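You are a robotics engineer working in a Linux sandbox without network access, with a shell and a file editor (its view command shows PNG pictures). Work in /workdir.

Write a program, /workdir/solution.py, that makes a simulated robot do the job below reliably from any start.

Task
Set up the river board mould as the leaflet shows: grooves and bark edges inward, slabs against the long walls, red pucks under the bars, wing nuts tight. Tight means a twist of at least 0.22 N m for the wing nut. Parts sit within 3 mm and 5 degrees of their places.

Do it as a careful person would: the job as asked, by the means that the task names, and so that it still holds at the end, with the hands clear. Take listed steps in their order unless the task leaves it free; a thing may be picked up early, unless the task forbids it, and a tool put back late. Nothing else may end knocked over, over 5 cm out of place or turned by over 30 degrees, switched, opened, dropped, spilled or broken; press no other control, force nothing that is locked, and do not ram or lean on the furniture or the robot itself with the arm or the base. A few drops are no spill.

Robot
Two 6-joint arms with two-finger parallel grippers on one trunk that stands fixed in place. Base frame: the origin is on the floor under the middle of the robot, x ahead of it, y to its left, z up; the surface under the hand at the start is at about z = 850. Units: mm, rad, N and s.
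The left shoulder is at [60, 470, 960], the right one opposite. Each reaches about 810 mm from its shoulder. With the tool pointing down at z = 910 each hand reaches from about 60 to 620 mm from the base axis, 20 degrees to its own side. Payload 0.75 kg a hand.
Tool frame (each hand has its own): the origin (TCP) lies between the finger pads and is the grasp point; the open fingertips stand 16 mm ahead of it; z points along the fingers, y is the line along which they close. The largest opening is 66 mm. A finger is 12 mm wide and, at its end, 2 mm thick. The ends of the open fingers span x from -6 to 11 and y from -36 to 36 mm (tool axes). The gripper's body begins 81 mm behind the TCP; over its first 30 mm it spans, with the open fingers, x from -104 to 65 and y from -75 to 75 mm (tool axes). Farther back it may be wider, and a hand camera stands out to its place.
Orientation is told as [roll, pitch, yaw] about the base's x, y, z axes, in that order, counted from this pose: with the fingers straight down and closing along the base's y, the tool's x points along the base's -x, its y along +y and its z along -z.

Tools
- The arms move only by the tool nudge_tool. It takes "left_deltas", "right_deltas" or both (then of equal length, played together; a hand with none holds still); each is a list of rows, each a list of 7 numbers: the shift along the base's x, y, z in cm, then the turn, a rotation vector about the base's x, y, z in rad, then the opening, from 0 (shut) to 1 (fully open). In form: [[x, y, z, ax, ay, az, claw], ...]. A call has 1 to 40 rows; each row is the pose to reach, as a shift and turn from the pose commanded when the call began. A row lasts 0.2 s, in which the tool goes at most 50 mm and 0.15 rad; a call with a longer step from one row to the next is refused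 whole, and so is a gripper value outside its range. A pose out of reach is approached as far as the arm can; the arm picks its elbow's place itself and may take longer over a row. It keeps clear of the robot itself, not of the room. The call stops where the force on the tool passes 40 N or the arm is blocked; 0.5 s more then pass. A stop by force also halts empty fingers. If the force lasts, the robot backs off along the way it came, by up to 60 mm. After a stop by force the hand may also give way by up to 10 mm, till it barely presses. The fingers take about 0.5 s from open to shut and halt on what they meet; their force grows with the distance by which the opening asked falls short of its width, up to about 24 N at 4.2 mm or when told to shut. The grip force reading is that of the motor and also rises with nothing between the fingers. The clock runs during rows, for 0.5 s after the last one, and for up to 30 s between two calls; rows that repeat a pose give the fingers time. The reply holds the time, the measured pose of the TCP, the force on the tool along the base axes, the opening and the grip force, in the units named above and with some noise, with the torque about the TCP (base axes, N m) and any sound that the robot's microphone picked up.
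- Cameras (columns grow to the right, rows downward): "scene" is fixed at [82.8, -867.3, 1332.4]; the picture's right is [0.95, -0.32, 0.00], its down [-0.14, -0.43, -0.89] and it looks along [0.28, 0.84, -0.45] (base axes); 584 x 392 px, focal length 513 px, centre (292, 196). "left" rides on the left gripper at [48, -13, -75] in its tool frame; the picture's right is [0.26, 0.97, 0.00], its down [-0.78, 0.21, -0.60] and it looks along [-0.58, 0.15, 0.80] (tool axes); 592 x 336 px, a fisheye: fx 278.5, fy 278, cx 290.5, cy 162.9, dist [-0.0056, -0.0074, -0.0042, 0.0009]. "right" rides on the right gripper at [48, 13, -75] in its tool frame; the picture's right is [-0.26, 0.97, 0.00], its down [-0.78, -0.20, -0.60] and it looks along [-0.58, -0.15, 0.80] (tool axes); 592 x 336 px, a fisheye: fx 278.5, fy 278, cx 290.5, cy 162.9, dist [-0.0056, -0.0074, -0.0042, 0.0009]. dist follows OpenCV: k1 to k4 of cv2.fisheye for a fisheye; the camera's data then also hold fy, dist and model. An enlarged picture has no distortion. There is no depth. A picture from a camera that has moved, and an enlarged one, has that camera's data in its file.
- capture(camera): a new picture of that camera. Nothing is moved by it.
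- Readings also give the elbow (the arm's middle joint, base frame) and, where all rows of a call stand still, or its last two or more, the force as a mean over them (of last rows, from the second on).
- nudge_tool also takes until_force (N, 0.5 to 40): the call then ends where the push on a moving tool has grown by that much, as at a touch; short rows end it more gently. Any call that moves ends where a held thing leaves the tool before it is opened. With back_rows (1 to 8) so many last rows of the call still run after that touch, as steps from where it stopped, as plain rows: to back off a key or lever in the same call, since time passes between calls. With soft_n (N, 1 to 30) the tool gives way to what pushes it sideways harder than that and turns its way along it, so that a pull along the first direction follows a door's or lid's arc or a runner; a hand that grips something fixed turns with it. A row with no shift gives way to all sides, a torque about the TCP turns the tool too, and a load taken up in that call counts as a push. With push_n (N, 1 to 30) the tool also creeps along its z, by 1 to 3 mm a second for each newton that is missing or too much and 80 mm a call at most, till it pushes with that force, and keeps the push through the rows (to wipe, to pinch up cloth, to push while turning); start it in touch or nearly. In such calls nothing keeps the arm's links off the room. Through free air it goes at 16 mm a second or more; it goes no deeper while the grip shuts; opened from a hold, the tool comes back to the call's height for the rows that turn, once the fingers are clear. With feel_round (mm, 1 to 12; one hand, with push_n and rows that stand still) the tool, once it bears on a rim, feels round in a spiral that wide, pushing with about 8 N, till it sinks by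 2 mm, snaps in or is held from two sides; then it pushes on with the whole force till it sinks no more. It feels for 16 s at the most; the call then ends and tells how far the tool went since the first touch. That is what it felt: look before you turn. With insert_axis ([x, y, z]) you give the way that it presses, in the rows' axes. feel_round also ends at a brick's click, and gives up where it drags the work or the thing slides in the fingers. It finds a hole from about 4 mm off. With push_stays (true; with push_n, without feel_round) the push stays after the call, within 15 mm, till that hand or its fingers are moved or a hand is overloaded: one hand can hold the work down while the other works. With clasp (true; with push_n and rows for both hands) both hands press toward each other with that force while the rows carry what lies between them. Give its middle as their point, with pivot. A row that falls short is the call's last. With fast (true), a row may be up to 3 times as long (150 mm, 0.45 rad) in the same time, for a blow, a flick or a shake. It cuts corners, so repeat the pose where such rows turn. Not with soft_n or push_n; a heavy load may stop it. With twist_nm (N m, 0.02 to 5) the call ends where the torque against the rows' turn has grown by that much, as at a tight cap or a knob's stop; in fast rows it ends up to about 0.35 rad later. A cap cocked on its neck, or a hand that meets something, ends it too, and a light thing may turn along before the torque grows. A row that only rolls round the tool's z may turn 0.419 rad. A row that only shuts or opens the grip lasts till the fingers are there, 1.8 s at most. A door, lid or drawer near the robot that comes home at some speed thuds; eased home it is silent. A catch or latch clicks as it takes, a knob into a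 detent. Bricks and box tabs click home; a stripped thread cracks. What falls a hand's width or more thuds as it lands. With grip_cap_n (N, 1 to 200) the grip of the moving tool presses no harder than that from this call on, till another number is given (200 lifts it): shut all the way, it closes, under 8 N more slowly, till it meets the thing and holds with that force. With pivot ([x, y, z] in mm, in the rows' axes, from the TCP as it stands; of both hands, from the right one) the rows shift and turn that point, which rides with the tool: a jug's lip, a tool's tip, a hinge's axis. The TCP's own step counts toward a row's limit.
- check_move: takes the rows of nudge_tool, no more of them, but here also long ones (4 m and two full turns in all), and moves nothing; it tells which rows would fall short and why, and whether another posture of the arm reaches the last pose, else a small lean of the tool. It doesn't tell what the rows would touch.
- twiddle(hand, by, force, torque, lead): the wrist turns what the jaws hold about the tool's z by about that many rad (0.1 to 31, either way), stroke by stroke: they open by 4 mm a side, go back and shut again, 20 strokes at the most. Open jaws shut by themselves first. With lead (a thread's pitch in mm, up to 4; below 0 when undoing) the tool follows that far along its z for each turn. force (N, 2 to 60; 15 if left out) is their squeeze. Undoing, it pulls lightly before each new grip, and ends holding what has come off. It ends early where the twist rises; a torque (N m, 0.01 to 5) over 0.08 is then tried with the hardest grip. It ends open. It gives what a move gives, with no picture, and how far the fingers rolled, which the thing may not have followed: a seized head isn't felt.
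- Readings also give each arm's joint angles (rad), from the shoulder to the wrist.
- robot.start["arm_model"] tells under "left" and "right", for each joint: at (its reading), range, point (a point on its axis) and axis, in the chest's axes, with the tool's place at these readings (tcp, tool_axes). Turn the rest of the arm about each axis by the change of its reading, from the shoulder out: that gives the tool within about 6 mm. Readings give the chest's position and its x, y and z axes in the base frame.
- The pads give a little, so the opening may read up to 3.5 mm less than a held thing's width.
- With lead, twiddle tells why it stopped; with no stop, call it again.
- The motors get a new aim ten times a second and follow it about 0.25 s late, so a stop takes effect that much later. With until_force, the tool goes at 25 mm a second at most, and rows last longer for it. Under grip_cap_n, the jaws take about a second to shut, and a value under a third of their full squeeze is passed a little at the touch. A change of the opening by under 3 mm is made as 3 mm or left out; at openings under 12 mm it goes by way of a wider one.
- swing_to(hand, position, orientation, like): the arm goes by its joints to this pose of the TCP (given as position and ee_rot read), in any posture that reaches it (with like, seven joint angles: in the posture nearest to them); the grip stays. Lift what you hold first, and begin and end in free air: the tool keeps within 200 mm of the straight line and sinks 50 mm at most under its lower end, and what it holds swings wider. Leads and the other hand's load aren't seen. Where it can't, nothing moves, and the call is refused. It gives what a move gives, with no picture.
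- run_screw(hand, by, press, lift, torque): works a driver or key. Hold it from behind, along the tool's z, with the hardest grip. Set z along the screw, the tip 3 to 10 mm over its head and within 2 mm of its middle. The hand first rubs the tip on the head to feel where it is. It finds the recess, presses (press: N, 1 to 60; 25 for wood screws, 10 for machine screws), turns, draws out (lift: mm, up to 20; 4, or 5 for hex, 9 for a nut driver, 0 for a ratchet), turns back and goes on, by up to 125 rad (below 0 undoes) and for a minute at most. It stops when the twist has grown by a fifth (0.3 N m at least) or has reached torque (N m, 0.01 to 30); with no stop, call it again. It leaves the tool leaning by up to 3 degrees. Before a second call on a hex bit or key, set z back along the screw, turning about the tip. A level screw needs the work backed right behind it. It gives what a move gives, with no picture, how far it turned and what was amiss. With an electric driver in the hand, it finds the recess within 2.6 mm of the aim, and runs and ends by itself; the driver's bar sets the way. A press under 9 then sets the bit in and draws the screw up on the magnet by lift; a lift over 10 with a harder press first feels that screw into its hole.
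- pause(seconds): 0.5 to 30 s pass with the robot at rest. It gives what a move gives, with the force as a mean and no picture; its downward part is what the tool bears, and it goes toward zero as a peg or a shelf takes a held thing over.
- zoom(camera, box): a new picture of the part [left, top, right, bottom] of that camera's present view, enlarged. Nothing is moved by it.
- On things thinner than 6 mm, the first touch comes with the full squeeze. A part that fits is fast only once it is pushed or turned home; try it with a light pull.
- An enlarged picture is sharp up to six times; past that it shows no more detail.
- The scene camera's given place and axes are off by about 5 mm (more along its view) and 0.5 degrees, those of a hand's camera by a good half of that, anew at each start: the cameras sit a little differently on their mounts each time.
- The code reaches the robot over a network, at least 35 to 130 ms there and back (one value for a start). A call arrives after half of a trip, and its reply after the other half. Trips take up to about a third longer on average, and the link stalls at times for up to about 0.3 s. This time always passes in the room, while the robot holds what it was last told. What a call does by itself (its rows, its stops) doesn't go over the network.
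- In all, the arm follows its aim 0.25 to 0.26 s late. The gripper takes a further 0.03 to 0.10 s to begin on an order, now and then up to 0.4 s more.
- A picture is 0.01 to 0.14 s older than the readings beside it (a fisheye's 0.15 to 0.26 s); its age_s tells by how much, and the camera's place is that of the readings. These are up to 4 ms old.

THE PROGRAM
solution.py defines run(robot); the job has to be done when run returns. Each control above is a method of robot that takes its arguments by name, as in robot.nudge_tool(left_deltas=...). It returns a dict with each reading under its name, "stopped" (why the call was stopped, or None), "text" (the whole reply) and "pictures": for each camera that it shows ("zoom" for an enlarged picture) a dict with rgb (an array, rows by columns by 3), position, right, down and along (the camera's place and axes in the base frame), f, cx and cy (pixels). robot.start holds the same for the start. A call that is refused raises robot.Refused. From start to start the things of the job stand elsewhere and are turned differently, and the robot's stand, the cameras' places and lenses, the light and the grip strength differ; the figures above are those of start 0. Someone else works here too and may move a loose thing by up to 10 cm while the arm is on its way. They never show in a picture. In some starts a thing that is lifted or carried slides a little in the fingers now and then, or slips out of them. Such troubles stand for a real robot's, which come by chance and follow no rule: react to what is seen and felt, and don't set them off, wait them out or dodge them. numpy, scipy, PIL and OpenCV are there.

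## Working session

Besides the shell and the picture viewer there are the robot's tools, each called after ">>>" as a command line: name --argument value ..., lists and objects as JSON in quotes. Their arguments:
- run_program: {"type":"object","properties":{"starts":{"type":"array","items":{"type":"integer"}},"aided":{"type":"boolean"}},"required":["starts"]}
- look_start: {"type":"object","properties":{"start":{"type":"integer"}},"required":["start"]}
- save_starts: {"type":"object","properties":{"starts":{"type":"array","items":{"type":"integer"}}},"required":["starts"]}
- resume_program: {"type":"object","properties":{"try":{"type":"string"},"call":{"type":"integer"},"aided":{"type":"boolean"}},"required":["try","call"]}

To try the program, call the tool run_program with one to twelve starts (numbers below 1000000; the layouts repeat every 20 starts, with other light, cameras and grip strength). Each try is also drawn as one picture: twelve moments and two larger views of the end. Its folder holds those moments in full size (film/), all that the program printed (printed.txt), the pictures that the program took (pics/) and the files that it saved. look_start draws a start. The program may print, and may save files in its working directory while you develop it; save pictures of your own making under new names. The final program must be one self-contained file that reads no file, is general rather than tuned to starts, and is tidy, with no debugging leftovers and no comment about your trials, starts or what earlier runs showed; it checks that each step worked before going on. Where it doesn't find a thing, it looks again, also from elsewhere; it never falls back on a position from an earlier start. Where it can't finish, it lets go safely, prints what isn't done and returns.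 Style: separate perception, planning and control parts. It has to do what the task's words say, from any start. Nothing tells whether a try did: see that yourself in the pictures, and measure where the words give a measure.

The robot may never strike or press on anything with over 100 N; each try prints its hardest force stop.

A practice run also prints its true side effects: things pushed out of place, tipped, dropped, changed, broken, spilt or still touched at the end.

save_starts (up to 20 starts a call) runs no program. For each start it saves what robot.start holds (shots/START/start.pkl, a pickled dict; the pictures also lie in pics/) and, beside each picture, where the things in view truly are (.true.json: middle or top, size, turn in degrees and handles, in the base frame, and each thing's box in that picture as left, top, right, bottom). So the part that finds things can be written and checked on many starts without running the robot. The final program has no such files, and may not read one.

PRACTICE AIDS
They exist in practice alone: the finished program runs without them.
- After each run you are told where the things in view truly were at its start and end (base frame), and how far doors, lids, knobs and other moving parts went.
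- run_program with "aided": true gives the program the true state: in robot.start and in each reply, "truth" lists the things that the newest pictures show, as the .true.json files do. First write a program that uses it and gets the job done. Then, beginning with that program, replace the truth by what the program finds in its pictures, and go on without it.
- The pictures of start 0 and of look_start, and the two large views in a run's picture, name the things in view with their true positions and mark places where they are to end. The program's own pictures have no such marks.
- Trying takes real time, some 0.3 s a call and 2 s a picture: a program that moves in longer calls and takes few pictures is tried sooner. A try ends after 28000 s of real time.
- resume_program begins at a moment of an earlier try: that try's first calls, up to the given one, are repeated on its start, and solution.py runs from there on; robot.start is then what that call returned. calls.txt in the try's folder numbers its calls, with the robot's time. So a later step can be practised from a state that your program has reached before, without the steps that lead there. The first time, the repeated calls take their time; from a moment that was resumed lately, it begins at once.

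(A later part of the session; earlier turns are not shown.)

```bash
cd /workdir; ls; wc -l src/*.py; cat src/l_work.py
```

```text
__pycache__
ba.py
build.py
dev.py
drive.py
ed.py
exp.py
harness.py
lg
lint.py
lr
mont.py
offl.py
pics
rc
replay.py
rp
runs
shots
solution.py
src
start0
tmp
viz.py
   101 src/a_geometry.py
   187 src/b_shapes.py
   167 src/c_parts.py
   270 src/d_vision.py
    13 src/devlog.py
   101 src/e_arm.py
   273 src/f_scene.py
   260 src/g_search.py
   180 src/h_space.py
   432 src/i_plan.py
   250 src/j_motion.py
    63 src/k_survey.py
   424 src/l_work.py
   152 src/m_refind.py
    94 src/n_nuts.py
   193 src/o_job.py
  3160 total
from k_survey import *
# ======================================================================================
# Control 3: looking, travelling, picking up and putting down
# ======================================================================================


class Lost(Setback):
    """A part isn't where it was thought to be."""

    def __init__(self, part):
        super().__init__(f'lost sight of the {part.name}')
        self.part = part

    def __reduce__(self):  # dev
        return Lost, (self.part,)  # dev


def squared_up(grip, point, closing, play):
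    """A part's pose in the tool's frame once the pads have centred it and turned it square, but for
    some play about its length."""
    closing, point = grip[:3, :3] @ closing, apply(grip, point)
    turn = rotvec(rot_between(closing, EY * np.sign(closing[1])))
    turn -= grip[:3, 0] * np.clip(turn @ grip[:3, 0], -play, play)
    return shifted(turned(grip, rot(turn), point), -EY * point[1])


def slack(part, size):
    """The covariance and pivot of a step that a part may have made, in the fingers or on what it stands on."""
    if part.hand:
        turns = [0.4 if part.kind is LONG else 0.1, 1.5 if part.shape.big else 3, 0.1]
        return spread(np.array([1.2, 0.03, 1.2]) * size, np.array(turns) * size), TIP
    return spread([size, size, 0], [0, 0, size * 50 / part.shape.radius]), apply(part.T, part.shape.centre)


def slips(part, far=False):
    """Larger steps that a part is apt to make, in its own frame: turns and slides in the fingers, or a nut's spin."""
    if not part.hand:
        return pose(R=axis_turns(2, np.arange(0, 180, 9 if part.kind is NUT and part.T[2, 2] > 0.9 and not far else 180) * DEG))
    if far:
        rolls, swings, shifts = (0,), np.array([-32, -20, -10, 10, 20, 32]), box_corners((0,), (0,), (-7, 0, 7))
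    else:
        rolls = (0, 7, -7, 14, -14) if part.kind is LONG else (0,)
        swings, shifts = np.array([0, 6, -6, 12, -12, 20, -20]), np.zeros((1, 3))
    turns = [rot(np.array([roll, swing, 0]) * DEG) for swing in swings * (1 if part.shape.big else 2) for roll in rolls]
    grips = [shifted(turned(part.grip, R, TIP), step) for R in turns for step in shifts]
    return inv(part.grip) @ np.array([*grips, *shifted(part.grip, box_corners((-5, 0, 5), (0,), (-6, 0, 5)) * (2 if far else 1))])


class Worker:
    def __init__(self, scene, arms):
        self.scene, self.arms, self.plate = scene, {arm.hand: arm for arm in arms}, scene.plate
        self.taken_at, self.taken_width, self.mould_checked, self.supports = None, 0, False, {}

    def relief(self):
        return Relief(self.scene.board, [part for part in self.scene.parts if not part.hand])

    def jostled(self, size):
        """Allow for the mould's having been pushed by about size mm."""
        self.scene.loosen(self.plate, *slack(self.plate, size))
        for part in self.scene.parts:
            if part.place and WAYS[part.kind].play > 1:
                self.scene.loosen(part, *slack(part, min(size / 4, 0.3)))
            elif part.place and part.shape.big:
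                self.scene.fix(part, self.plate, part.place, self.plate.T @ part.seat, WAYS[part.kind].play)

    def unsettle(self, part, size):
        """Allow for a part's having moved by about size mm. What sits firmly in the mould takes that along."""
        covariance, pivot = slack(part, size)
        if part.place and WAYS[part.kind].play < 1:
            self.scene.loosen(self.plate, *slack(self.plate, size))
            covariance = spread(0, [0, 0, 2.5 * size * (part.kind is NUT)])
        self.scene.loosen(part, covariance, pivot)

    def loaded_arm(self):
        return next((arm for arm in self.arms.values() if arm.hand.part), None)

    def fitted(self, shot, part):
        """A fit without the other parts that the shot doesn't bear out, and the support of the given part."""
        fit = self.scene.fit(shot, fingers=shot.opening > 5, wide=True)
        fit.supports = {p: evenly_supported(fit, twin) for p, twin in fit.twins.items() if fit.support(twin)[1] >= 12}
        astray = [fit.twins[p] for p, support in fit.supports.items() if support < 0.25 and p is not part]
        fit.supports = {p: support for p, support in fit.supports.items() if fit.support(fit.twins[p])[1] >= 40}
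        if astray:
            fit.leave_out(astray)
        trace('   fit', shot.hand.name, np.round(fit.support(), 2), fit.strayed()[:6] * [1, 1, 1, 57, 57, 57], [f'{p.name} {s:.2f}' for p, s in fit.supports.items()])
        return fit, evenly_supported(fit, fit.twins[part]) if part in fit.twins else 0.0

    def glance(self, arm):
        """Learn from a wide picture, and return it."""
        shot = arm.shoot_wide()
        fit = self.fitted(shot, arm.hand.part)[0]
        if fit.support()[0] > 0.45:
            self.supports = fit.supports
            self.scene.accept(fit)
        else:
            self.supports = {part: 0 for part in fit.supports if part.place or part is self.plate}
        snapshot(shot.refresh(), self.scene.parts + shot.screens, 'look')
        return shot

    def mould_support(self):
        """How well the last wide picture bore the mould out."""
        return np.mean([support for part, support in self.supports.items()
                        if part is self.plate or part.place and part.shape.big] or [1])

    def missed(self, supports):
        """The loose parts that pictures with these supports should have shown, and didn't."""
        return [part for part in self.scene.parts if supports.get(part, 1) < 0.25 and not part.place and part is not self.plate]

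    def sight_mould(self, arm):
        """See that the mould is where it is thought to be, before the held part comes down on it."""
        checked, self.mould_checked = self.mould_checked, False
        for size, height in ((0, 0), (5, 0), (5, 70)):
            if size:
                self.jostled(size)
            if height:
                arm.rise(height)
            self.glance(arm)
            trace('   mould', round(self.mould_support(), 2))
            if self.mould_support() > (0.35 if checked else 0.5):
                return
        raise Lost(self.plate)

    def likeliest_slip(self, shot, part, T, steps):
        """The slip from the pose T after which the shot bears a part out best."""
        others, supports = [p for p in self.scene.parts if p is not part], []
        covariance, pivot = slack(part, 1.5)
        axes = own_axes(part.hand.tool) @ lever(pivot, part.grip[:3, 3]) if part.hand else lever(pivot, part.at)
        for step in steps:
            body = Body(part.name, part.shape, T @ step)
            fit = Fit([shot], [body], [body], axes @ covariance @ axes.T + spread(0.2, 0.1), others).settle((5, 2))
            supports.append(evenly_supported(fit, body))
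        trace('   slips', np.round(supports, 2))
        return steps[np.argmax(supports)]

    def observe(self, arm, part, size, points=None, least=0.4):
        """Learn from a picture of a part that may have moved by about size mm. Where that doesn't
        fit, wider steps and slips are tried. Returns whether the part was seen."""
        corners = apply(part.T, part.shape.corners)
        shot = arm.shoot(corners if points is None else np.vstack([corners, points]), 110)
        before, grip, was, best = self.scene.catch_up(shot), part.grip, part.T, None
        good = 0.6 if part.kind is NUT else 0.66
        stages = (size, None, good), (2, slips(part), good), (4, None, least + 0.05), (2, slips(part, far=True), 0)
        for size, steps, enough in stages:
            if steps is not None and len(steps) == 1:
                continue
            step = np.eye(4) if steps is None else self.likeliest_slip(shot, part, best[0].twins.get(part, part).T, steps)
            self.scene.covariance, part.T, part.grip = before.copy(), was @ step, grip @ step if part.hand else None
            self.unsettle(part, size)
            if size > 3:
                self.scene.loosen_hand(arm.hand, spread(0.8, 0.2))
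            if size > 3 and part.hand:
                self.scene.loosen(part, spread([0, 1, 0], [3, 0, 1]), TIP)
            fit, support = self.fitted(shot, part)
            if best is None or support > best[1] + (0.15 if part.hand and steps is not None else 0.1):
                best = fit, support, self.scene.covariance, part.T, part.grip
            if best[1] > enough:
                break
        fit, support, self.scene.covariance, part.T, part.grip = best
        if support > least:
            self.supports = fit.supports
            self.scene.accept(fit)
            trace('   saw', part.name, round(support, 2), step_between(was, part.T) * [1, 1, 1, 57, 57, 57])
        snapshot(shot.refresh(), self.scene.parts + shot.screens, 'see')
        return support > least

    def travel(self, arm, goal, opening=None, gap=22):
        """Go over everything to the joint angles goal, once the other arm is out of the way."""
        relief = self.relief()
        for other in self.arms.values():
            if other is not arm and not other.parked:
                self.park(other)
        arm.anchor()
        arm.claw = arm.claw if opening is None else opening / FULL_OPENING
        arm.glide(route(arm.hand, relief, goal, tool_cloud(arm.hand, opening), gap), 0.55 if arm.hand.part else 0.75, hold=2)

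    def park(self, arm):
        arm.park(route(arm.hand, self.relief(), arm.parking, tool_cloud(arm.hand))[:-1])

    def hover_height(self, arm, tool, opening, gap):
        return max(self.relief().rise(apply(tool, tool_cloud(arm.hand, opening)), 9), 0) + gap

    def hover(self, arm, tool, opening, gap):
        """The joint angles at which the tool is clear of everything, over the given pose."""
        return raised_angles(arm.hand, arm.hand.angles_for(tool), self.hover_height(arm, tool, opening, gap))

    def pick(self, move):
        arm, hand, part = self.arms[move.hand], move.hand, move.part
        small = not part.shape.big
        self.travel(arm, self.hover(arm, part.T @ move.grasp, move.opening, 22), move.opening)
        expected = part.T
        if not self.observe(arm, part, 0.7, least=max(0.52 - 0.1 * part.setbacks, 0.28)):
            raise Lost(part)
        if norm(step_between(expected, part.T) * np.repeat([1, part.shape.radius * bool(part.kind.period)], 3)) > 6:
            raise Setback('the part lies otherwise than planned for')
        if part.setbacks < 2 and self.missed(self.supports):
            raise Lost(self.missed(self.supports)[0])
        tool = part.T @ turned(move.grasp, rot_z(0 if part.kind.period else -step_between(expected, part.T)[5]), np.zeros(3))
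        fingers = apply(tool, gripper_clouds(round(move.opening))[0])
        grounded = part.kind is WASHER and fingers[:, 2].min() > part.at[2] - 1.2
        if grounded:
            tool = shifted(tool, (part.at - fingers[fingers[:, 2] < fingers[:, 2].min() + 0.9].mean(0)) * [1, 1, 0])
        height = self.hover_height(arm, tool, move.opening, 12)
        arm.home_in(hand.tool_at(self.hover(arm, tool, move.opening, 12)), 2.5, height=7, tries=4)
        arm.through([lifted(tool, 1)])
        if not arm.home_in(tool, 1.2 if small else 2.0, height=1.5 if small else 2.5, tries=5):
            trace('   blocked')
            raise Lost(part)
        if grounded:
            arm.press(lambda: arm.misses(tool, TIP)[2] + 1, 2.5)
        skew = np.arcsin(min(norm(np.cross(part.T[:3, :3] @ move.closing, hand.tool[:3, 1])), 1)) / DEG
        arm.set_opening(0)
        trace('   shut', hand.opening, move.width, 'skew', round(skew, 1))
        if abs(hand.opening - move.width + 0.5) > 3.5:
            arm.set_opening(move.opening)
            raise Lost(part)
        play = (6 + 3 * max(hand.opening - move.width - 0.2, 0)) * DEG if skew > 5 else 0
        self.scene.attach(part, hand, squared_up(inv(hand.tool) @ part.T, move.point, move.closing, play))
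        wobble = 1.5 if small else 0.4
        shifts, turns = [1 + skew / 15, 0.4, 1 + skew / 12], [wobble + skew / 7, 1 + skew / 10, wobble + skew / 20]
        self.scene.loosen(part, spread(shifts, turns), TIP)
        self.taken_at, self.taken_width = hand.tool, hand.opening
        slide = plan_slide(hand, self.relief(), SHOULDER_TORQUE - 0.15 * part.setbacks)
        if slide.any():
            trace('   slide in', slide)
            arm.relax()
            arm.through([shifted(hand.tool, slide)], 0.15, free=False)
        arm.bearing, self.taken_at = True, hand.tool
        arm.rise(max(height + 10, self.hover_height(arm, hand.tool, None, 12) * slide.any()))
        self.check_load(arm, 1)

    def holds(self, arm):
        return abs(arm.hand.opening - self.taken_width) < 5

    def check_load(self, arm, slip, points=None):
        """See how the held part sits, as it may have slid in the fingers."""
        part = arm.hand.part
        if not self.holds(arm) or not self.observe(arm, part, slip, points):
            raise Lost(part)

    def put(self, place, stopovers=None):
        """Put the held part in its place, or else down in one of the given poses."""
        arm = self.loaded_arm()
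        hand, part = arm.hand, arm.hand.part
        way, entry = WAYS[part.kind], place.entry if place else 10
        poses = place.poses(self.plate.T) if place else alike(part.kind, stopovers).reshape(-1, 4, 4)
        T, cost = best_release(hand, self.relief(), poses, entry + 5)
        trace('   release cost', cost)
        if not np.isfinite(cost):
            raise Setback('the grip does not suit the place')
        local = inv(self.plate.T) @ T
        targets = apply(lifted(T, entry), way.keys)
        over = hand.tool_at(self.hover(arm, T @ inv(part.grip), None, 18))
        if place:
            over = lookout(hand, over, targets)
        self.travel(arm, self.hover(arm, over, None, max(0, 18 + self.relief().rise(apply(over, tool_cloud(hand)), 9))))
        self.check_load(arm, 1, targets)
        if place:
            self.sight_mould(arm)
        if place and part.kind is not PUCK:
            self.lead_in(arm, place, local)
        else:
            height = self.finger_room(hand, self.plate.T @ local) + 3
            tool = lifted(self.plate.T @ local, height + 1) @ inv(part.grip)
            arm.through([hand.tool_at(self.hover(arm, tool, None, 10)), lifted(tool, 3)])
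            self.check_load(arm, 0.3)
            tool = lifted(self.plate.T @ local, height) @ inv(part.grip)
            arm.home_in(tool, way.tolerance if place else 2.5, apply(part.grip, way.keys), 1.7, 8)
        self.set_down(arm, local, way.fall if place else 6)
        self.let_go(arm, place, local)

    def finger_room(self, hand, T):
        """How far the held part has to stay over the pose T, for the fingers to have room to open."""
        fingers = apply(T @ inv(hand.part.grip), gripper_clouds(round(hand.opening + 7))[0])
        return np.clip(self.relief().rise(fingers, 1.5) + 1, 0, 12)

    def sinking(self, arm, T):
        """How far both ends of the held part are below where they would be at the pose T."""
        part = arm.hand.part
        misses = arm.misses(T @ inv(part.grip), apply(part.grip, WAYS[part.kind].keys))
        trace('      misses', misses.ravel())
        return misses[:, 2].min()

    def lead_in(self, arm, place, local):
        """Start the held part into its place."""
        hand, part, way = arm.hand, arm.hand.part, WAYS[arm.hand.part.kind]

        def entry():
            return lifted(self.plate.T @ local, place.entry)

        def tool(row, signs):
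            return way.pose(entry(), row, *signs) @ inv(part.grip)

        choices = sorted(itertools.product((1, -1), repeat=2),
                         key=lambda signs: strain(hand.chain, hand.angles_for(tool(way.start, signs))))
        for attempt in range(3 if len(way.steps) else 5):
            signs = choices[(attempt + 3 * part.setbacks) // 2 % 3]
            arm.through([hand.tool_at(self.hover(arm, tool(way.start, signs), None, 6)), lifted(tool(way.start, signs), 2)])
            self.check_load(arm, 0.3)
            arm.home_in(tool(way.start, signs), way.tolerance, apply(part.grip, way.keys), tries=8)
            if len(way.steps):
                self.wedge_in(arm, way, functools.partial(tool, signs=signs))
            else:
                self.peg_in(arm, entry())
            self.jostled(0.7)
            self.check_load(arm, 1)
            if self.sinking(arm, entry()) > (8 if len(way.steps) else 3):
                return
            arm.relax()
            arm.rise(max(self.sinking(arm, entry()), 0) + 12)
            self.check_load(arm, 1)
        raise Setback('found no way in')

    def peg_in(self, arm, entry):
        """Press the held part lightly on the studs, and rub it round on them if it doesn't sink."""
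        sinking, step = functools.partial(self.sinking, arm, entry), 3 if arm.hand.part.kind is WASHER else 4.5
        if not arm.press(sinking, step, 4.5):
            pressed = arm.hand.tool_at(arm.aim)
            arm.through([*shifted(pressed, np.array(SPIRAL)), lifted(pressed, -1)], 0.06, free=False, hold=2)
            if sinking() > 2:
                arm.press(sinking, step, 4.5)

    def wedge_in(self, arm, way, tool):
        """Dip one corner of the held part into the gap, slide it up to the sides, and level it."""
        row = way.start
        for step in way.steps:
            if step[2:].any():
                row = row + step
                arm.through([tool(row)], 0.08, free=False)
            else:
                row = row + unit(step) * arm.slide(unit((tool(row + step) - tool(row))[:3, 3]), norm(step))

    def set_down(self, arm, local, early):
        """Lower the held part straight down to the height of the pose local in the mould's frame, or as
        far as the fingers can go with it. It may come to rest so many mm early."""
        hand, part, T = arm.hand, arm.hand.part, self.plate.T @ local
        tilted = part.kind in (WASHER, NUT)
        T = stepped(T, step_between(T, part.T) * [1, 1, 0, tilted, tilted, 1])
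        T, last = lifted(T, self.finger_room(hand, T)), -np.inf
        if part.kind is not PUCK:
            arm.through([T @ inv(part.grip)], 0.15, free=False)
        arm.bearing = False
        for depth in (1, 4, 7, 10):
            if part.kind is PUCK:
                arm.dip(-self.sinking(arm, T))
            else:
                arm.through([lifted(T, -depth) @ inv(part.grip)], 0.1, free=False)
            if self.sinking(arm, T) <= -early:
                self.check_load(arm, 1)
            sunk = self.sinking(arm, T)
            if sunk > -1.5 or -early < sunk < last + 0.7:
                return
            last = sunk
        raise Setback('the part does not go down')

    def let_go(self, arm, place, local):
        """Open the fingers and see how the part stands. One that is left to tip over has to be found anew."""
        hand, part = arm.hand, arm.hand.part
        arm.relax()
        self.scene.detach(part)
        self.scene.set_level(part, self.plate.T @ local)
        self.jostled(0.4)
        if place:
            play, T = WAYS[part.kind].play, self.plate.T @ local
            T = T if part.shape.big else pose(T[:3, 3], part.T[:3, :3])
            self.scene.fix(part, self.plate, place, part.T if play > 1 else T, play)
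        arm.set_opening(hand.opening + 7)
        if np.abs(local[2, :3]).max() < 0.99:
            arm.through([hand.tool @ pose((0, 0, -30))])
            raise Lost(part)
        arm.rise(self.hover_height(arm, hand.tool, None, 25))
        if not self.observe(arm, part, 0 if place else 1.5):
            raise Lost(part)
        trace('   placed', step_between(local, inv(self.plate.T) @ part.T) * [1, 1, 1, 57, 57, 57])

    def on_stud(self, part):
        local = apply(inv(self.plate.T), part.at)
        return part.kind in (WASHER, NUT) and norm(np.abs(local[:2]) - [STUD_X, STUD_Y]) < 3 and local[2] < STUD_TOP - 4

    def put_back(self, arm):
        """Let go of a part whose pose in the fingers isn't known, low over the spot that it was taken from.
        A washer's peg is no place for that."""
        hand, part = arm.hand, arm.hand.part
        tool = lifted(self.taken_at, 3 if part.shape.big else 9)
        if part.kind is WASHER:
            tool = plan_spill(hand, self.relief(), self.scene.board)
        self.travel(arm, self.hover(arm, tool, None, 30), gap=22 + part.shape.radius / 4)
        arm.home_in(hand.tool_at(self.hover(arm, tool, None, 30)), 4, height=10, tries=2)
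        arm.through([tool], 0.1)
        self.drop(arm)

    def drop(self, arm):
        """Open the fingers and take it that the hand is empty."""
        self.scene.detach(arm.hand.part)
        arm.bearing = False
        arm.set_opening(max(arm.hand.opening + 8, 14))
        arm.rise(50)

    def push(self, slab):
        """Push a slab towards its long wall, with shut fingers at its bark."""
        plan = plan_push(self.scene.hands, self.relief(), self.plate.T, slab)
        if plan is None:
            raise Setback('no hand reaches the bark')
        hand, tool, direction, gap, away = plan
        arm, grip = self.arms[hand], inv(slab.T) @ tool
        self.travel(arm, self.hover(arm, tool, 50, 18), 50)
        if not self.observe(arm, slab, 0.3):
            raise Lost(slab)
        tool = slab.T @ grip
        arm.set_opening(0)
        arm.home_in(hand.tool_at(self.hover(arm, tool, 0, 10)), 2.5, height=7, tries=4)
        arm.through([tool])
        arm.home_in(tool, 2.5, height=2.5, tries=3)
        origin = hand.tool[:3, 3]
        arm.slide(direction, gap + away + 4, lag=5.5, first=gap + away - 6)
        pushed = (hand.tool[:3, 3] - origin) @ direction
        arm.through([shifted(hand.tool, -4 * direction)])
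        arm.rise(self.hover_height(arm, hand.tool, 50, 25))
        arm.set_opening(50)
        left = np.clip(gap + away - 6 - pushed, 0.3, gap)
        self.scene.fix(slab, self.plate, slab.place, self.plate.T @ shifted(slab.place.T, unit(slab.place.offset) * left), 1.5)
        self.jostled(1.2)
        if not self.observe(arm, slab, 1):
            raise Lost(slab)
        trace('   pushed', pushed, slab_gaps(self.plate.T, slab))
```

```bash
cd /workdir; cat src/j_motion.py src/o_job.py
```

```text
from i_plan import *
# ======================================================================================
# Control 1: moving one arm and taking its pictures
# ======================================================================================

DEAD_BAND = np.array([3.0, 17.0, 4.0, 3.0, 6.0, 3.0]) * 1e-3
SLACK = np.array([0.6, 1.0, 1.0, 1.5, 1.5, 2.0]) * 1e-3
OWN_SAG = np.array([0.0, 2.8, 1.5, 0.0, 7.0, 0.0]) * 1e-3
COMPLIANCE = np.array([8.5, 10.0, 5.0, 8.0, 10.0, 10.0]) * 1e-3
MOST_ROWS, MOST_BIAS, EASY_BEND = 40, 0.03, 0.33


class Setback(Exception):
    """A step didn't work, and has to be planned anew."""


class Stopped(Setback):
    """A move was cut short, as the tool met something or lost its load."""


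def row_lengths(chain, path):
    """The steps along a path of joint angles, as shares of what one row may do."""
    poses = chain.forward(np.array(path))
    turns = Rotation.from_matrix(poses[1:, :3, :3] @ np.swapaxes(poses[:-1, :3, :3], 1, 2)).magnitude()
    rolls = ~np.diff(path, axis=0)[:, :5].any(1)
    return np.maximum(np.linalg.norm(np.diff(poses[:, :3, 3], axis=0), axis=1) / 50, turns / np.where(rolls, 0.41, 0.15))


def paced(chain, path, speed):
    """Rows of joint angles along a path, easing in and out. Speed is the share of a row's limit.
    A stretched arm goes slower, as its force reading is easily upset."""
    bends = path[1:, 2]
    lengths = np.maximum(row_lengths(chain, path) * np.maximum(speed / np.maximum(1.25 * bends ** 2, 0.12), 1),
                         speed * np.abs(np.diff(path[:, 2])) / np.maximum(0.2 * (bends - 0.2), 0.02))
    travelled = np.r_[0, np.cumsum(lengths + 1e-6)]
    for count in itertools.count(1):
        pace = np.minimum(np.minimum(np.arange(count), np.arange(count)[::-1]) + 1, 3)
        if pace.max() / pace.sum() * travelled[-1] <= speed:
            stations = np.cumsum(pace) / pace.sum() * travelled[-1]
            return np.array([np.interp(stations, travelled, column) for column in path.T]).T


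class Arm:
    """The joints rest anywhere within a dead band round their command, so the command leads
    each joint by the band on the side that it is to move to. It also makes up for a load that it bears."""

    def __init__(self, robot, scene, hand):
        self.robot, self.scene, self.hand, self.chain = robot, scene, hand, hand.chain
        self.claw, self.haste, self.bearing, self.reply, self.parked = 1.0, 1.0, False, robot.start, False
        self.bias = self.anchored_bias = np.zeros(6)
        self.resync()

    def sag(self, angles):
        """How far the joints rest beyond their command, under the weight of the arm and its load."""
        return self.hand.own_torques(angles) * OWN_SAG + self.hand.load_torques(angles) * COMPLIANCE * self.bearing

    def resync(self):
        """Start afresh from where the arm rests. Its command is then known only roughly."""
        self.aim, self.side, self.doubt, self.adrift = self.hand.angles, np.zeros(6), 0.005 ** 2, True
        self.command = self.aim - 0.85 * self.sag(self.aim)

    def anchor(self):
        """In free air, make a command that is known only roughly the true one."""
        if self.adrift:
            self.adrift, self.bias = False, self.anchored_bias
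            T, name = self.chain.forward(self.command), self.hand.name
            angles = Rotation.from_matrix(T[:3, :3] @ TOOL_DOWN.T).as_euler('xyz')
            if self.take(self.robot.swing_to(hand=name, position=T[:3, 3].tolist(), orientation=angles.tolist(),
                                             like=list(self.reply[name + '_joint angles']))):
                self.resync()

    def take(self, reply):
        self.reply = reply
        for hand in self.scene.hands:
            hand.read(reply)
        self.scene.follow_hands()
        return reply['stopped']

    def send(self, commands, **options):
        """Play commanded joint angles as rows. Returns whether a stop that the options ask for came."""
        self.parked, path = False, np.array([self.command, *commands])
        poses = self.chain.forward(path)
        poses = [poses[0]] + [blend(A, B, share) for A, B, length in zip(poses, poses[1:], row_lengths(self.chain, path))
                              for share in np.linspace(0, 1, int(length * 1.03) + 2)[1:]]
        for first in range(0, len(poses) - 1, MOST_ROWS):
            deltas = [[*(step_between(poses[first], T) * np.repeat([0.1, 1], 3)).tolist(), float(self.claw)]
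                      for T in poses[first + 1:first + 1 + MOST_ROWS]]
            if self.take(self.robot.nudge_tool(**{self.hand.name + '_deltas': deltas}, **options)):
                self.resync()
                if not options:
                    self.haste = max(0.7 * self.haste, 0.4)
                    raise Stopped(self.reply['stopped'])
                return True
        self.command = path[-1]
        record(self)
        return False

    def follow(self, rows, free=True, hold=1, **options):
        """Lead the joints through rows of wanted angles. A free move teaches the arm its bias and
        ends in the middle of the dead band, where nothing creeps. Other moves go on from the last aim."""
        rows = np.array(rows)
        turning = start = self.hand.angles if free else self.aim
        leads = []
        for row in rows:
            moving = np.abs(row - turning) > SLACK
            self.side, turning = np.where(moving, np.sign(row - turning), self.side), np.where(moving, row, turning)
            leads.append(DEAD_BAND * self.side)
        commands = list(rows + self.bias - self.sag(rows) + leads)
        if self.send(commands + commands[-1:] * hold + [commands[-1] - 0.8 * leads[-1]] * free, **options):
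            return True
        self.aim = rows[-1]
        if free:
            self.doubt += (0.003 * norm(rows[-1] - start)) ** 2 + 0.001 ** 2
            gain = self.doubt / (self.doubt + 0.003 ** 2)
            learned = np.clip(self.bias + gain * (rows[-1] - self.hand.angles), -MOST_BIAS, MOST_BIAS) - self.bias
            self.bias, self.doubt = self.bias + learned, self.doubt * (1 - gain)
            self.anchored_bias = self.anchored_bias if self.adrift else self.bias
            self.adrift |= np.abs(rows[-1] - self.hand.angles).max() > 2 * MOST_BIAS
            self.aim, self.side = rows[-1] - learned + 0.2 * leads[-1], np.zeros(6)
        return False

    def glide(self, path, speed=0.7, **options):
        """Go along a path of joint angles."""
        path = [self.hand.angles if options.get('free', True) else self.aim, *path]
        dense = np.vstack([np.linspace(a, b, int(norm(b - a) / 0.05) + 2)[:-1] for a, b in zip(path, path[1:])] + path[-1:])
        return self.follow(paced(self.chain, dense, min(speed, max(speed * self.haste, 0.15))), **options)

    def through(self, poses, speed=0.2, **options):
        """Take the tool straight from pose to pose."""
        path, start = [], self.hand.tool if options.get('free', True) else self.hand.tool_at(self.aim)
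        for T in poses:
            step = step_between(start, T)
            path += list(stepped(start, np.linspace(0, 1, int(norm(step * np.repeat([1, 150], 3)) / 15) + 2)[1:, None] * step))
            start = T
        return self.glide(self.reachable(np.array(path)), speed, **options)

    def dip(self, depth):
        """Lower the tool by the shoulder alone, which keeps it best in line."""
        reach = norm((self.hand.tool[:3, 3] - self.chain.shoulder)[:2])
        self.follow([self.aim + np.eye(6)[1] * depth / reach], free=False, hold=2)

    def press(self, sinking, step, enough=np.inf):
        """Dip bit by bit till the tool bears lightly on something, which is expected where sinking()
        is zero, or till it has sunk enough. Returns whether it has."""
        last = -np.inf
        for count in range(5):
            sunk = sinking()
            if sunk > enough or -0.5 < sunk < last + 0.7:
                return sunk > enough
            self.dip(step if count else step - 1 - min(sunk, 0))
            last = sunk
        return sinking() > enough

    def roll(self, angle, step=0.39, wait=0, rest=0, **options):
        """Turn the tool about its own axis by the last joint alone. Rows before are for the fingers,
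        and rows after for the wrist to come to rest."""
        turns = np.r_[np.zeros(wait), np.linspace(0, angle, int(abs(angle) / step) + 2)[1:], np.full(rest, angle)]
        turns = np.outer(turns, np.eye(6)[5])
        self.aim = self.aim + turns[-1]
        return self.send(self.command + turns, **options)

    def slide(self, direction, most, lag=3.5, first=2.5):
        """Go on in a direction till the tool stays behind its aim, as at a touch. Returns how far the aim went."""
        start, origin = self.hand.tool_at(self.aim), self.hand.tool[:3, 3]
        for way in np.arange(max(first, lag), most + lag + 2.5, 2.5):
            self.through([shifted(start, direction * way)], 0.1, free=False)
            gone = (self.hand.tool[:3, 3] - origin) @ direction
            trace('      slide', way, round(gone, 1))
            if way - gone > lag:
                break
        way = min(way, gone + 1.5)
        self.through([shifted(start, direction * way)], 0.1, free=False)
        return way

    def relax(self):
        """Stop pressing on what the tool touches."""
        self.aim, self.side = self.hand.angles, np.zeros(6)
        self.follow([self.aim], free=False)

    def reachable(self, T):
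        """Joint angles for tool poses, kept within the joints' ranges. Where the elbow would be too
        straight, the tool leans a little about its tip, and beyond that it stays short."""
        chain, outward = self.chain, unit(self.chain.wrist(T))
        excess = np.maximum(chain.span(self.hand.angles_for(T)[..., 2:3]) - chain.span(EASY_BEND), 0)
        axis, gained = np.cross(T[..., :3, 2], outward), np.minimum(excess, 15)
        leverage = (chain.lengths[5] + TIP[2]) * np.maximum((axis ** 2).sum(-1, keepdims=True), 0.3)
        R = rot(axis * gained / leverage) @ T[..., :3, :3]
        angles = self.hand.angles_for(pose(apply(T, TIP) - R @ TIP - outward * (excess - gained), R))
        return np.clip(self.hand.angles + wrap(angles - self.hand.angles), *chain.limits)

    def rise(self, height, speed=0.2, **options):
        path = raised_angles(self.hand, np.tile(self.hand.angles, (4, 1)), np.linspace(0, height, 5)[1:])
        return self.glide(path, speed, **options)

    def misses(self, T, points):
        """How far points of the tool are from where they would be with the tool at T."""
        return apply(T, points) - apply(self.hand.tool, points)

    def home_in(self, T, tolerance, points=TIP[None], height=1.5, tries=6):
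        """Correct until points of the tool are over their places at the pose T. Returns False if
        something keeps the tool from coming down."""
        bias, unmade, misses = self.bias, 0, self.misses(T, points)
        for attempt in range(tries):
            slack, turn = 1 + attempt / tries / 2, norm(step_between(self.hand.tool, T)[3:])
            trace('      home', attempt, misses.ravel(), round(turn / DEG, 1))
            if np.linalg.norm(misses[:, :2], axis=1).max() < tolerance * slack and np.abs(misses[:, 2]).max() < height * slack \
                    and turn < 1.2 * DEG * slack:
                break
            self.follow([self.reachable(T)])
            wanted, misses = -misses[:, 2].mean(), self.misses(T, points)
            unmade = unmade + wanted if -misses[:, 2].mean() > max(0.8 * wanted, height) else 0
            if unmade > 12:
                self.bias = bias
                self.relax()
                return False
        return True

    @property
    def twist(self):
        """The torque with which the tool turns something clockwise about its own axis."""
        return -np.dot(self.reply[self.hand.name + '_moment'], self.hand.tool[:3, 2])

    def set_opening(self, opening, **options):
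        self.claw = np.clip(opening / FULL_OPENING, 0, 1)
        return self.send([self.command] * 2, **options)

    def shoot_wide(self):
        return Shot(self.hand, self.robot.zoom(camera=self.hand.name, box=[100, 0, 492, 220])['pictures']['zoom'])

    def shoot(self, points, least=130):
        """An enlarged picture that shows these points, at least so many pixels to each side."""
        lens, local = self.hand.lens, apply(inv(self.hand.tool @ self.hand.mount), np.atleast_2d(points))
        off_axis = np.arctan2(np.linalg.norm(local[:, :2], axis=1), local[:, 2])
        size = np.array(lens['rgb'].shape[1::-1])
        pixels = np.clip(unit(local[:, :2]) * off_axis[:, None] * lens['f'] + [lens['cx'], lens['cy']],
                         [size[0] * 0.15, 0], [size[0] * 0.85, size[1]])
        middle = (pixels.min(0) + pixels.max(0)) / 2
        half = np.maximum(np.ptp(pixels, axis=0) / 2 + 10, least)
        box = np.r_[np.maximum(middle - half, 0), np.minimum(middle + half, size)]
        reply = self.robot.zoom(camera=self.hand.name, box=box.tolist())
        return Shot(self.hand, reply['pictures']['zoom'])

    @property
    def parking(self):
        return self.chain.inverse(pose(self.chain.shoulder * [1, 1.02, 1] + [200, 0, 140], TOOL_DOWN))

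    def park(self, path=()):
        self.anchor()
        self.glide([*path, self.parking])
        self.parked = True
from n_nuts import *
# ======================================================================================
# The job
# ======================================================================================

MOST_SETBACKS, MOST_ACTIONS = 14, 60
PLACE_SHIFT, PLACE_TURN = 3.0, 5 * DEG


class Unfinished(Exception):
    """The job can't be taken any further."""


class Job:
    def __init__(self, robot):
        self.robot, self.scene, self.steps = robot, Scene(robot.start), leaflet()
        self.arms = [Arm(robot, self.scene, hand) for hand in self.scene.hands]
        self.worker = self.finder = None
        self.at_mould, self.lost = False, []

    def begin(self):
        Survey(self.scene, self.arms).run()
        self.worker = Worker(self.scene, self.arms)
        self.finder = Finder(self.worker)

    def occupant(self, place):
        return next((part for part in self.scene.parts if part.place is place), None)

    def vacant(self, places):
        return [place for place in places if not self.occupant(place)]

    def loose(self, kind):
        return [part for part in self.scene.parts if part.kind is kind and not part.place]

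    def adopt(self, part, places):
        """Take a part that was found again as placed, if it lies in one of the places."""
        for place in places:
            step = misplacement(self.scene.plate.T, part, place)
            step[:3] -= place.offset * np.clip(step[:3] @ place.offset / max(place.offset @ place.offset, 1), 0, 1.3)
            most_turn = PLACE_TURN if part.shape.big else 12 * DEG
            if place.kind is part.kind and norm(step[:3]) < PLACE_SHIFT and norm(step[3:]) < most_turn:
                self.scene.fix(part, self.scene.plate, place, part.T, WAYS[part.kind].play)

    def search(self, vacant):
        """Find a part for one of the vacant places, where none is known of."""
        found = next(filter(None, (self.finder.sweep(vacant, attempt) for attempt in range(3))), None)
        if not found:
            raise Unfinished(f'no {vacant[0].kind.name} was found')
        self.adopt(found, vacant)

    def bring(self, vacant):
        """Make one move that takes a part to, or nearer to, one of the vacant places."""
        kind = vacant[0].kind
        vacant = [place for place in vacant if place.kind is kind]
        if not self.loose(kind):
            return self.search(vacant)
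        move = plan_move(self.scene, vacant)
        if move is None:
            trace('   no plan')
            raise Lost(self.loose(kind)[0])
        trace('=== move', move.part.name, move.hand.name, 'place' if move.place else 'stop', round(move.cost, 1), move.point, 'lean', round(np.arccos(-(move.part.T @ move.grasp)[2, 2]) / DEG))
        try:
            self.worker.pick(move)
            self.at_mould = bool(move.place)
            self.worker.put(move.place, move.stopover)
        except Setback as setback:
            move.part.setbacks += 1
            self.lost += [move.part] if isinstance(setback, Stopped) else []
            raise

    def advance(self, places):
        """Do the next thing that a step of the leaflet still needs. Returns False if it needs nothing."""
        mould, self.at_mould = self.scene.plate.T, True
        for part in filter(None, map(self.occupant, places)):
            allowed = min(1.8 + 0.25 * part.place.retouches, PLACE_SHIFT)
            if part.kind in SLABS and slab_gaps(mould, part).max() > allowed - 0.3:
                part.place.retouches += 1
                self.worker.push(part)
                return True
            if part.kind is PUCK and norm(misplacement(mould, part, part.place)[:2]) > allowed:
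                part.place.retouches += 1
                self.scene.free(part)
            if part.kind is NUT and not part.tight:
                Screwing(self.worker, part).run()
                return True
        vacant, self.at_mould = self.vacant(places), False
        if vacant:
            self.bring(vacant)
        return bool(vacant)

    def unload(self, gently):
        """Get both hands empty and clear. A held part is set down properly if it can be seen in the
        fingers, and else let go of where it was taken from."""
        worker = self.worker
        for arm in self.arms:
            if not arm.parked:
                arm.relax()
        arm = worker.loaded_arm()
        if arm:
            part = arm.hand.part
            self.lost.append(part)
            if arm.hand.opening < 1 or worker.on_stud(part):
                worker.drop(arm)
            else:
                arm.rise(worker.hover_height(arm, arm.hand.tool, None, 15))
                if gently and worker.holds(arm) and worker.observe(arm, part, 3):
                    worker.put(None, stopovers(self.scene, part))
                    self.lost = [other for other in self.lost if other is not part]
                else:
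                    worker.put_back(arm)
        for arm in self.arms:
            if not arm.parked:
                arm.rise(worker.hover_height(arm, arm.hand.tool, None, 15))

    def recover(self, places, in_a_row):
        """Clear up after a setback, and find what was lost or moved in it."""
        self.worker.jostled(1.5)
        self.unload(in_a_row < 3 and self.scene.plate not in self.lost)
        if self.at_mould and not self.finder.check_mould():
            raise Unfinished('the mould was not found again')
        self.at_mould = False
        self.finder.strays()
        for _ in range(2):
            for part in self.lost:
                if part in self.scene.parts and part is not self.scene.plate:
                    found = self.finder.refind(part, self.vacant(places))
                    if found:
                        self.adopt(found, self.vacant(places))
            self.lost = self.finder.strays()
        self.lost = []

    def complete(self, places):
        """Do one step of the leaflet."""
        count = in_a_row = 0
        for _ in range(MOST_ACTIONS):
            checkpoint('s', (self, places, in_a_row))
            try:
                if in_a_row:
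                    self.recover(places, in_a_row)
                    in_a_row = 0
                elif not self.advance(places):
                    return
            except Unfinished:
                raise
            except Exception as setback:
                trace('!!! SETBACK', setback, '' if isinstance(setback, Setback) else 'CRASH' + __import__('traceback').format_exc())
                print(f'Setback in step {self.steps.index(places) + 2}: {setback}')
                self.lost += [setback.part] if isinstance(setback, Lost) else []
                count, in_a_row = count + 1, in_a_row + 1
                if count > MOST_SETBACKS:
                    break
        raise Unfinished(f'the {places[0].kind.name} would not go in place')

    def faults(self):
        """What isn't as the leaflet shows."""
        for place in itertools.chain(*self.steps):
            part = self.occupant(place)
            step = part and misplacement(self.scene.plate.T, part, place)
            if not part or norm(step[:3]) > PLACE_SHIFT or norm(step[3:]) > PLACE_TURN:
                yield f'{place.kind.name} not in its place'
            elif part.kind is NUT and not part.tight:
                yield 'wing nut not tight'

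    def finish(self):
        """Leave the hands empty and clear, after a last look at the mould."""
        self.unload(False)
        for yaw in (0, 80):
            self.finder.look(self.scene.plate.at, 300, yaw)
        for arm in self.arms:
            if not arm.parked:
                self.worker.park(arm)

    def run(self):
        try:
            self.begin()
            for places in self.steps:
                self.complete(places)
        except Exception as reason:
            trace('CRASH', __import__('traceback').format_exc())
            print('Stopped:', reason)
        for _ in range(3 if self.worker else 0):
            try:
                self.finish()
                break
            except Exception as reason:
                print('While clearing up:', reason)
        faults = sorted(set(self.faults()))
        trace('FINAL', faults, *[f'\n   FINAL {p.name} {misplacement(self.scene.plate.T, p, p.place) * [1, 1, 1, 57, 57, 57]}' for p in self.scene.parts if p.place])
        print(f'Not done: {"; ".join(faults)}.' if faults else 'The mould is set up.')


def run(robot):
    Job(robot).run()
```

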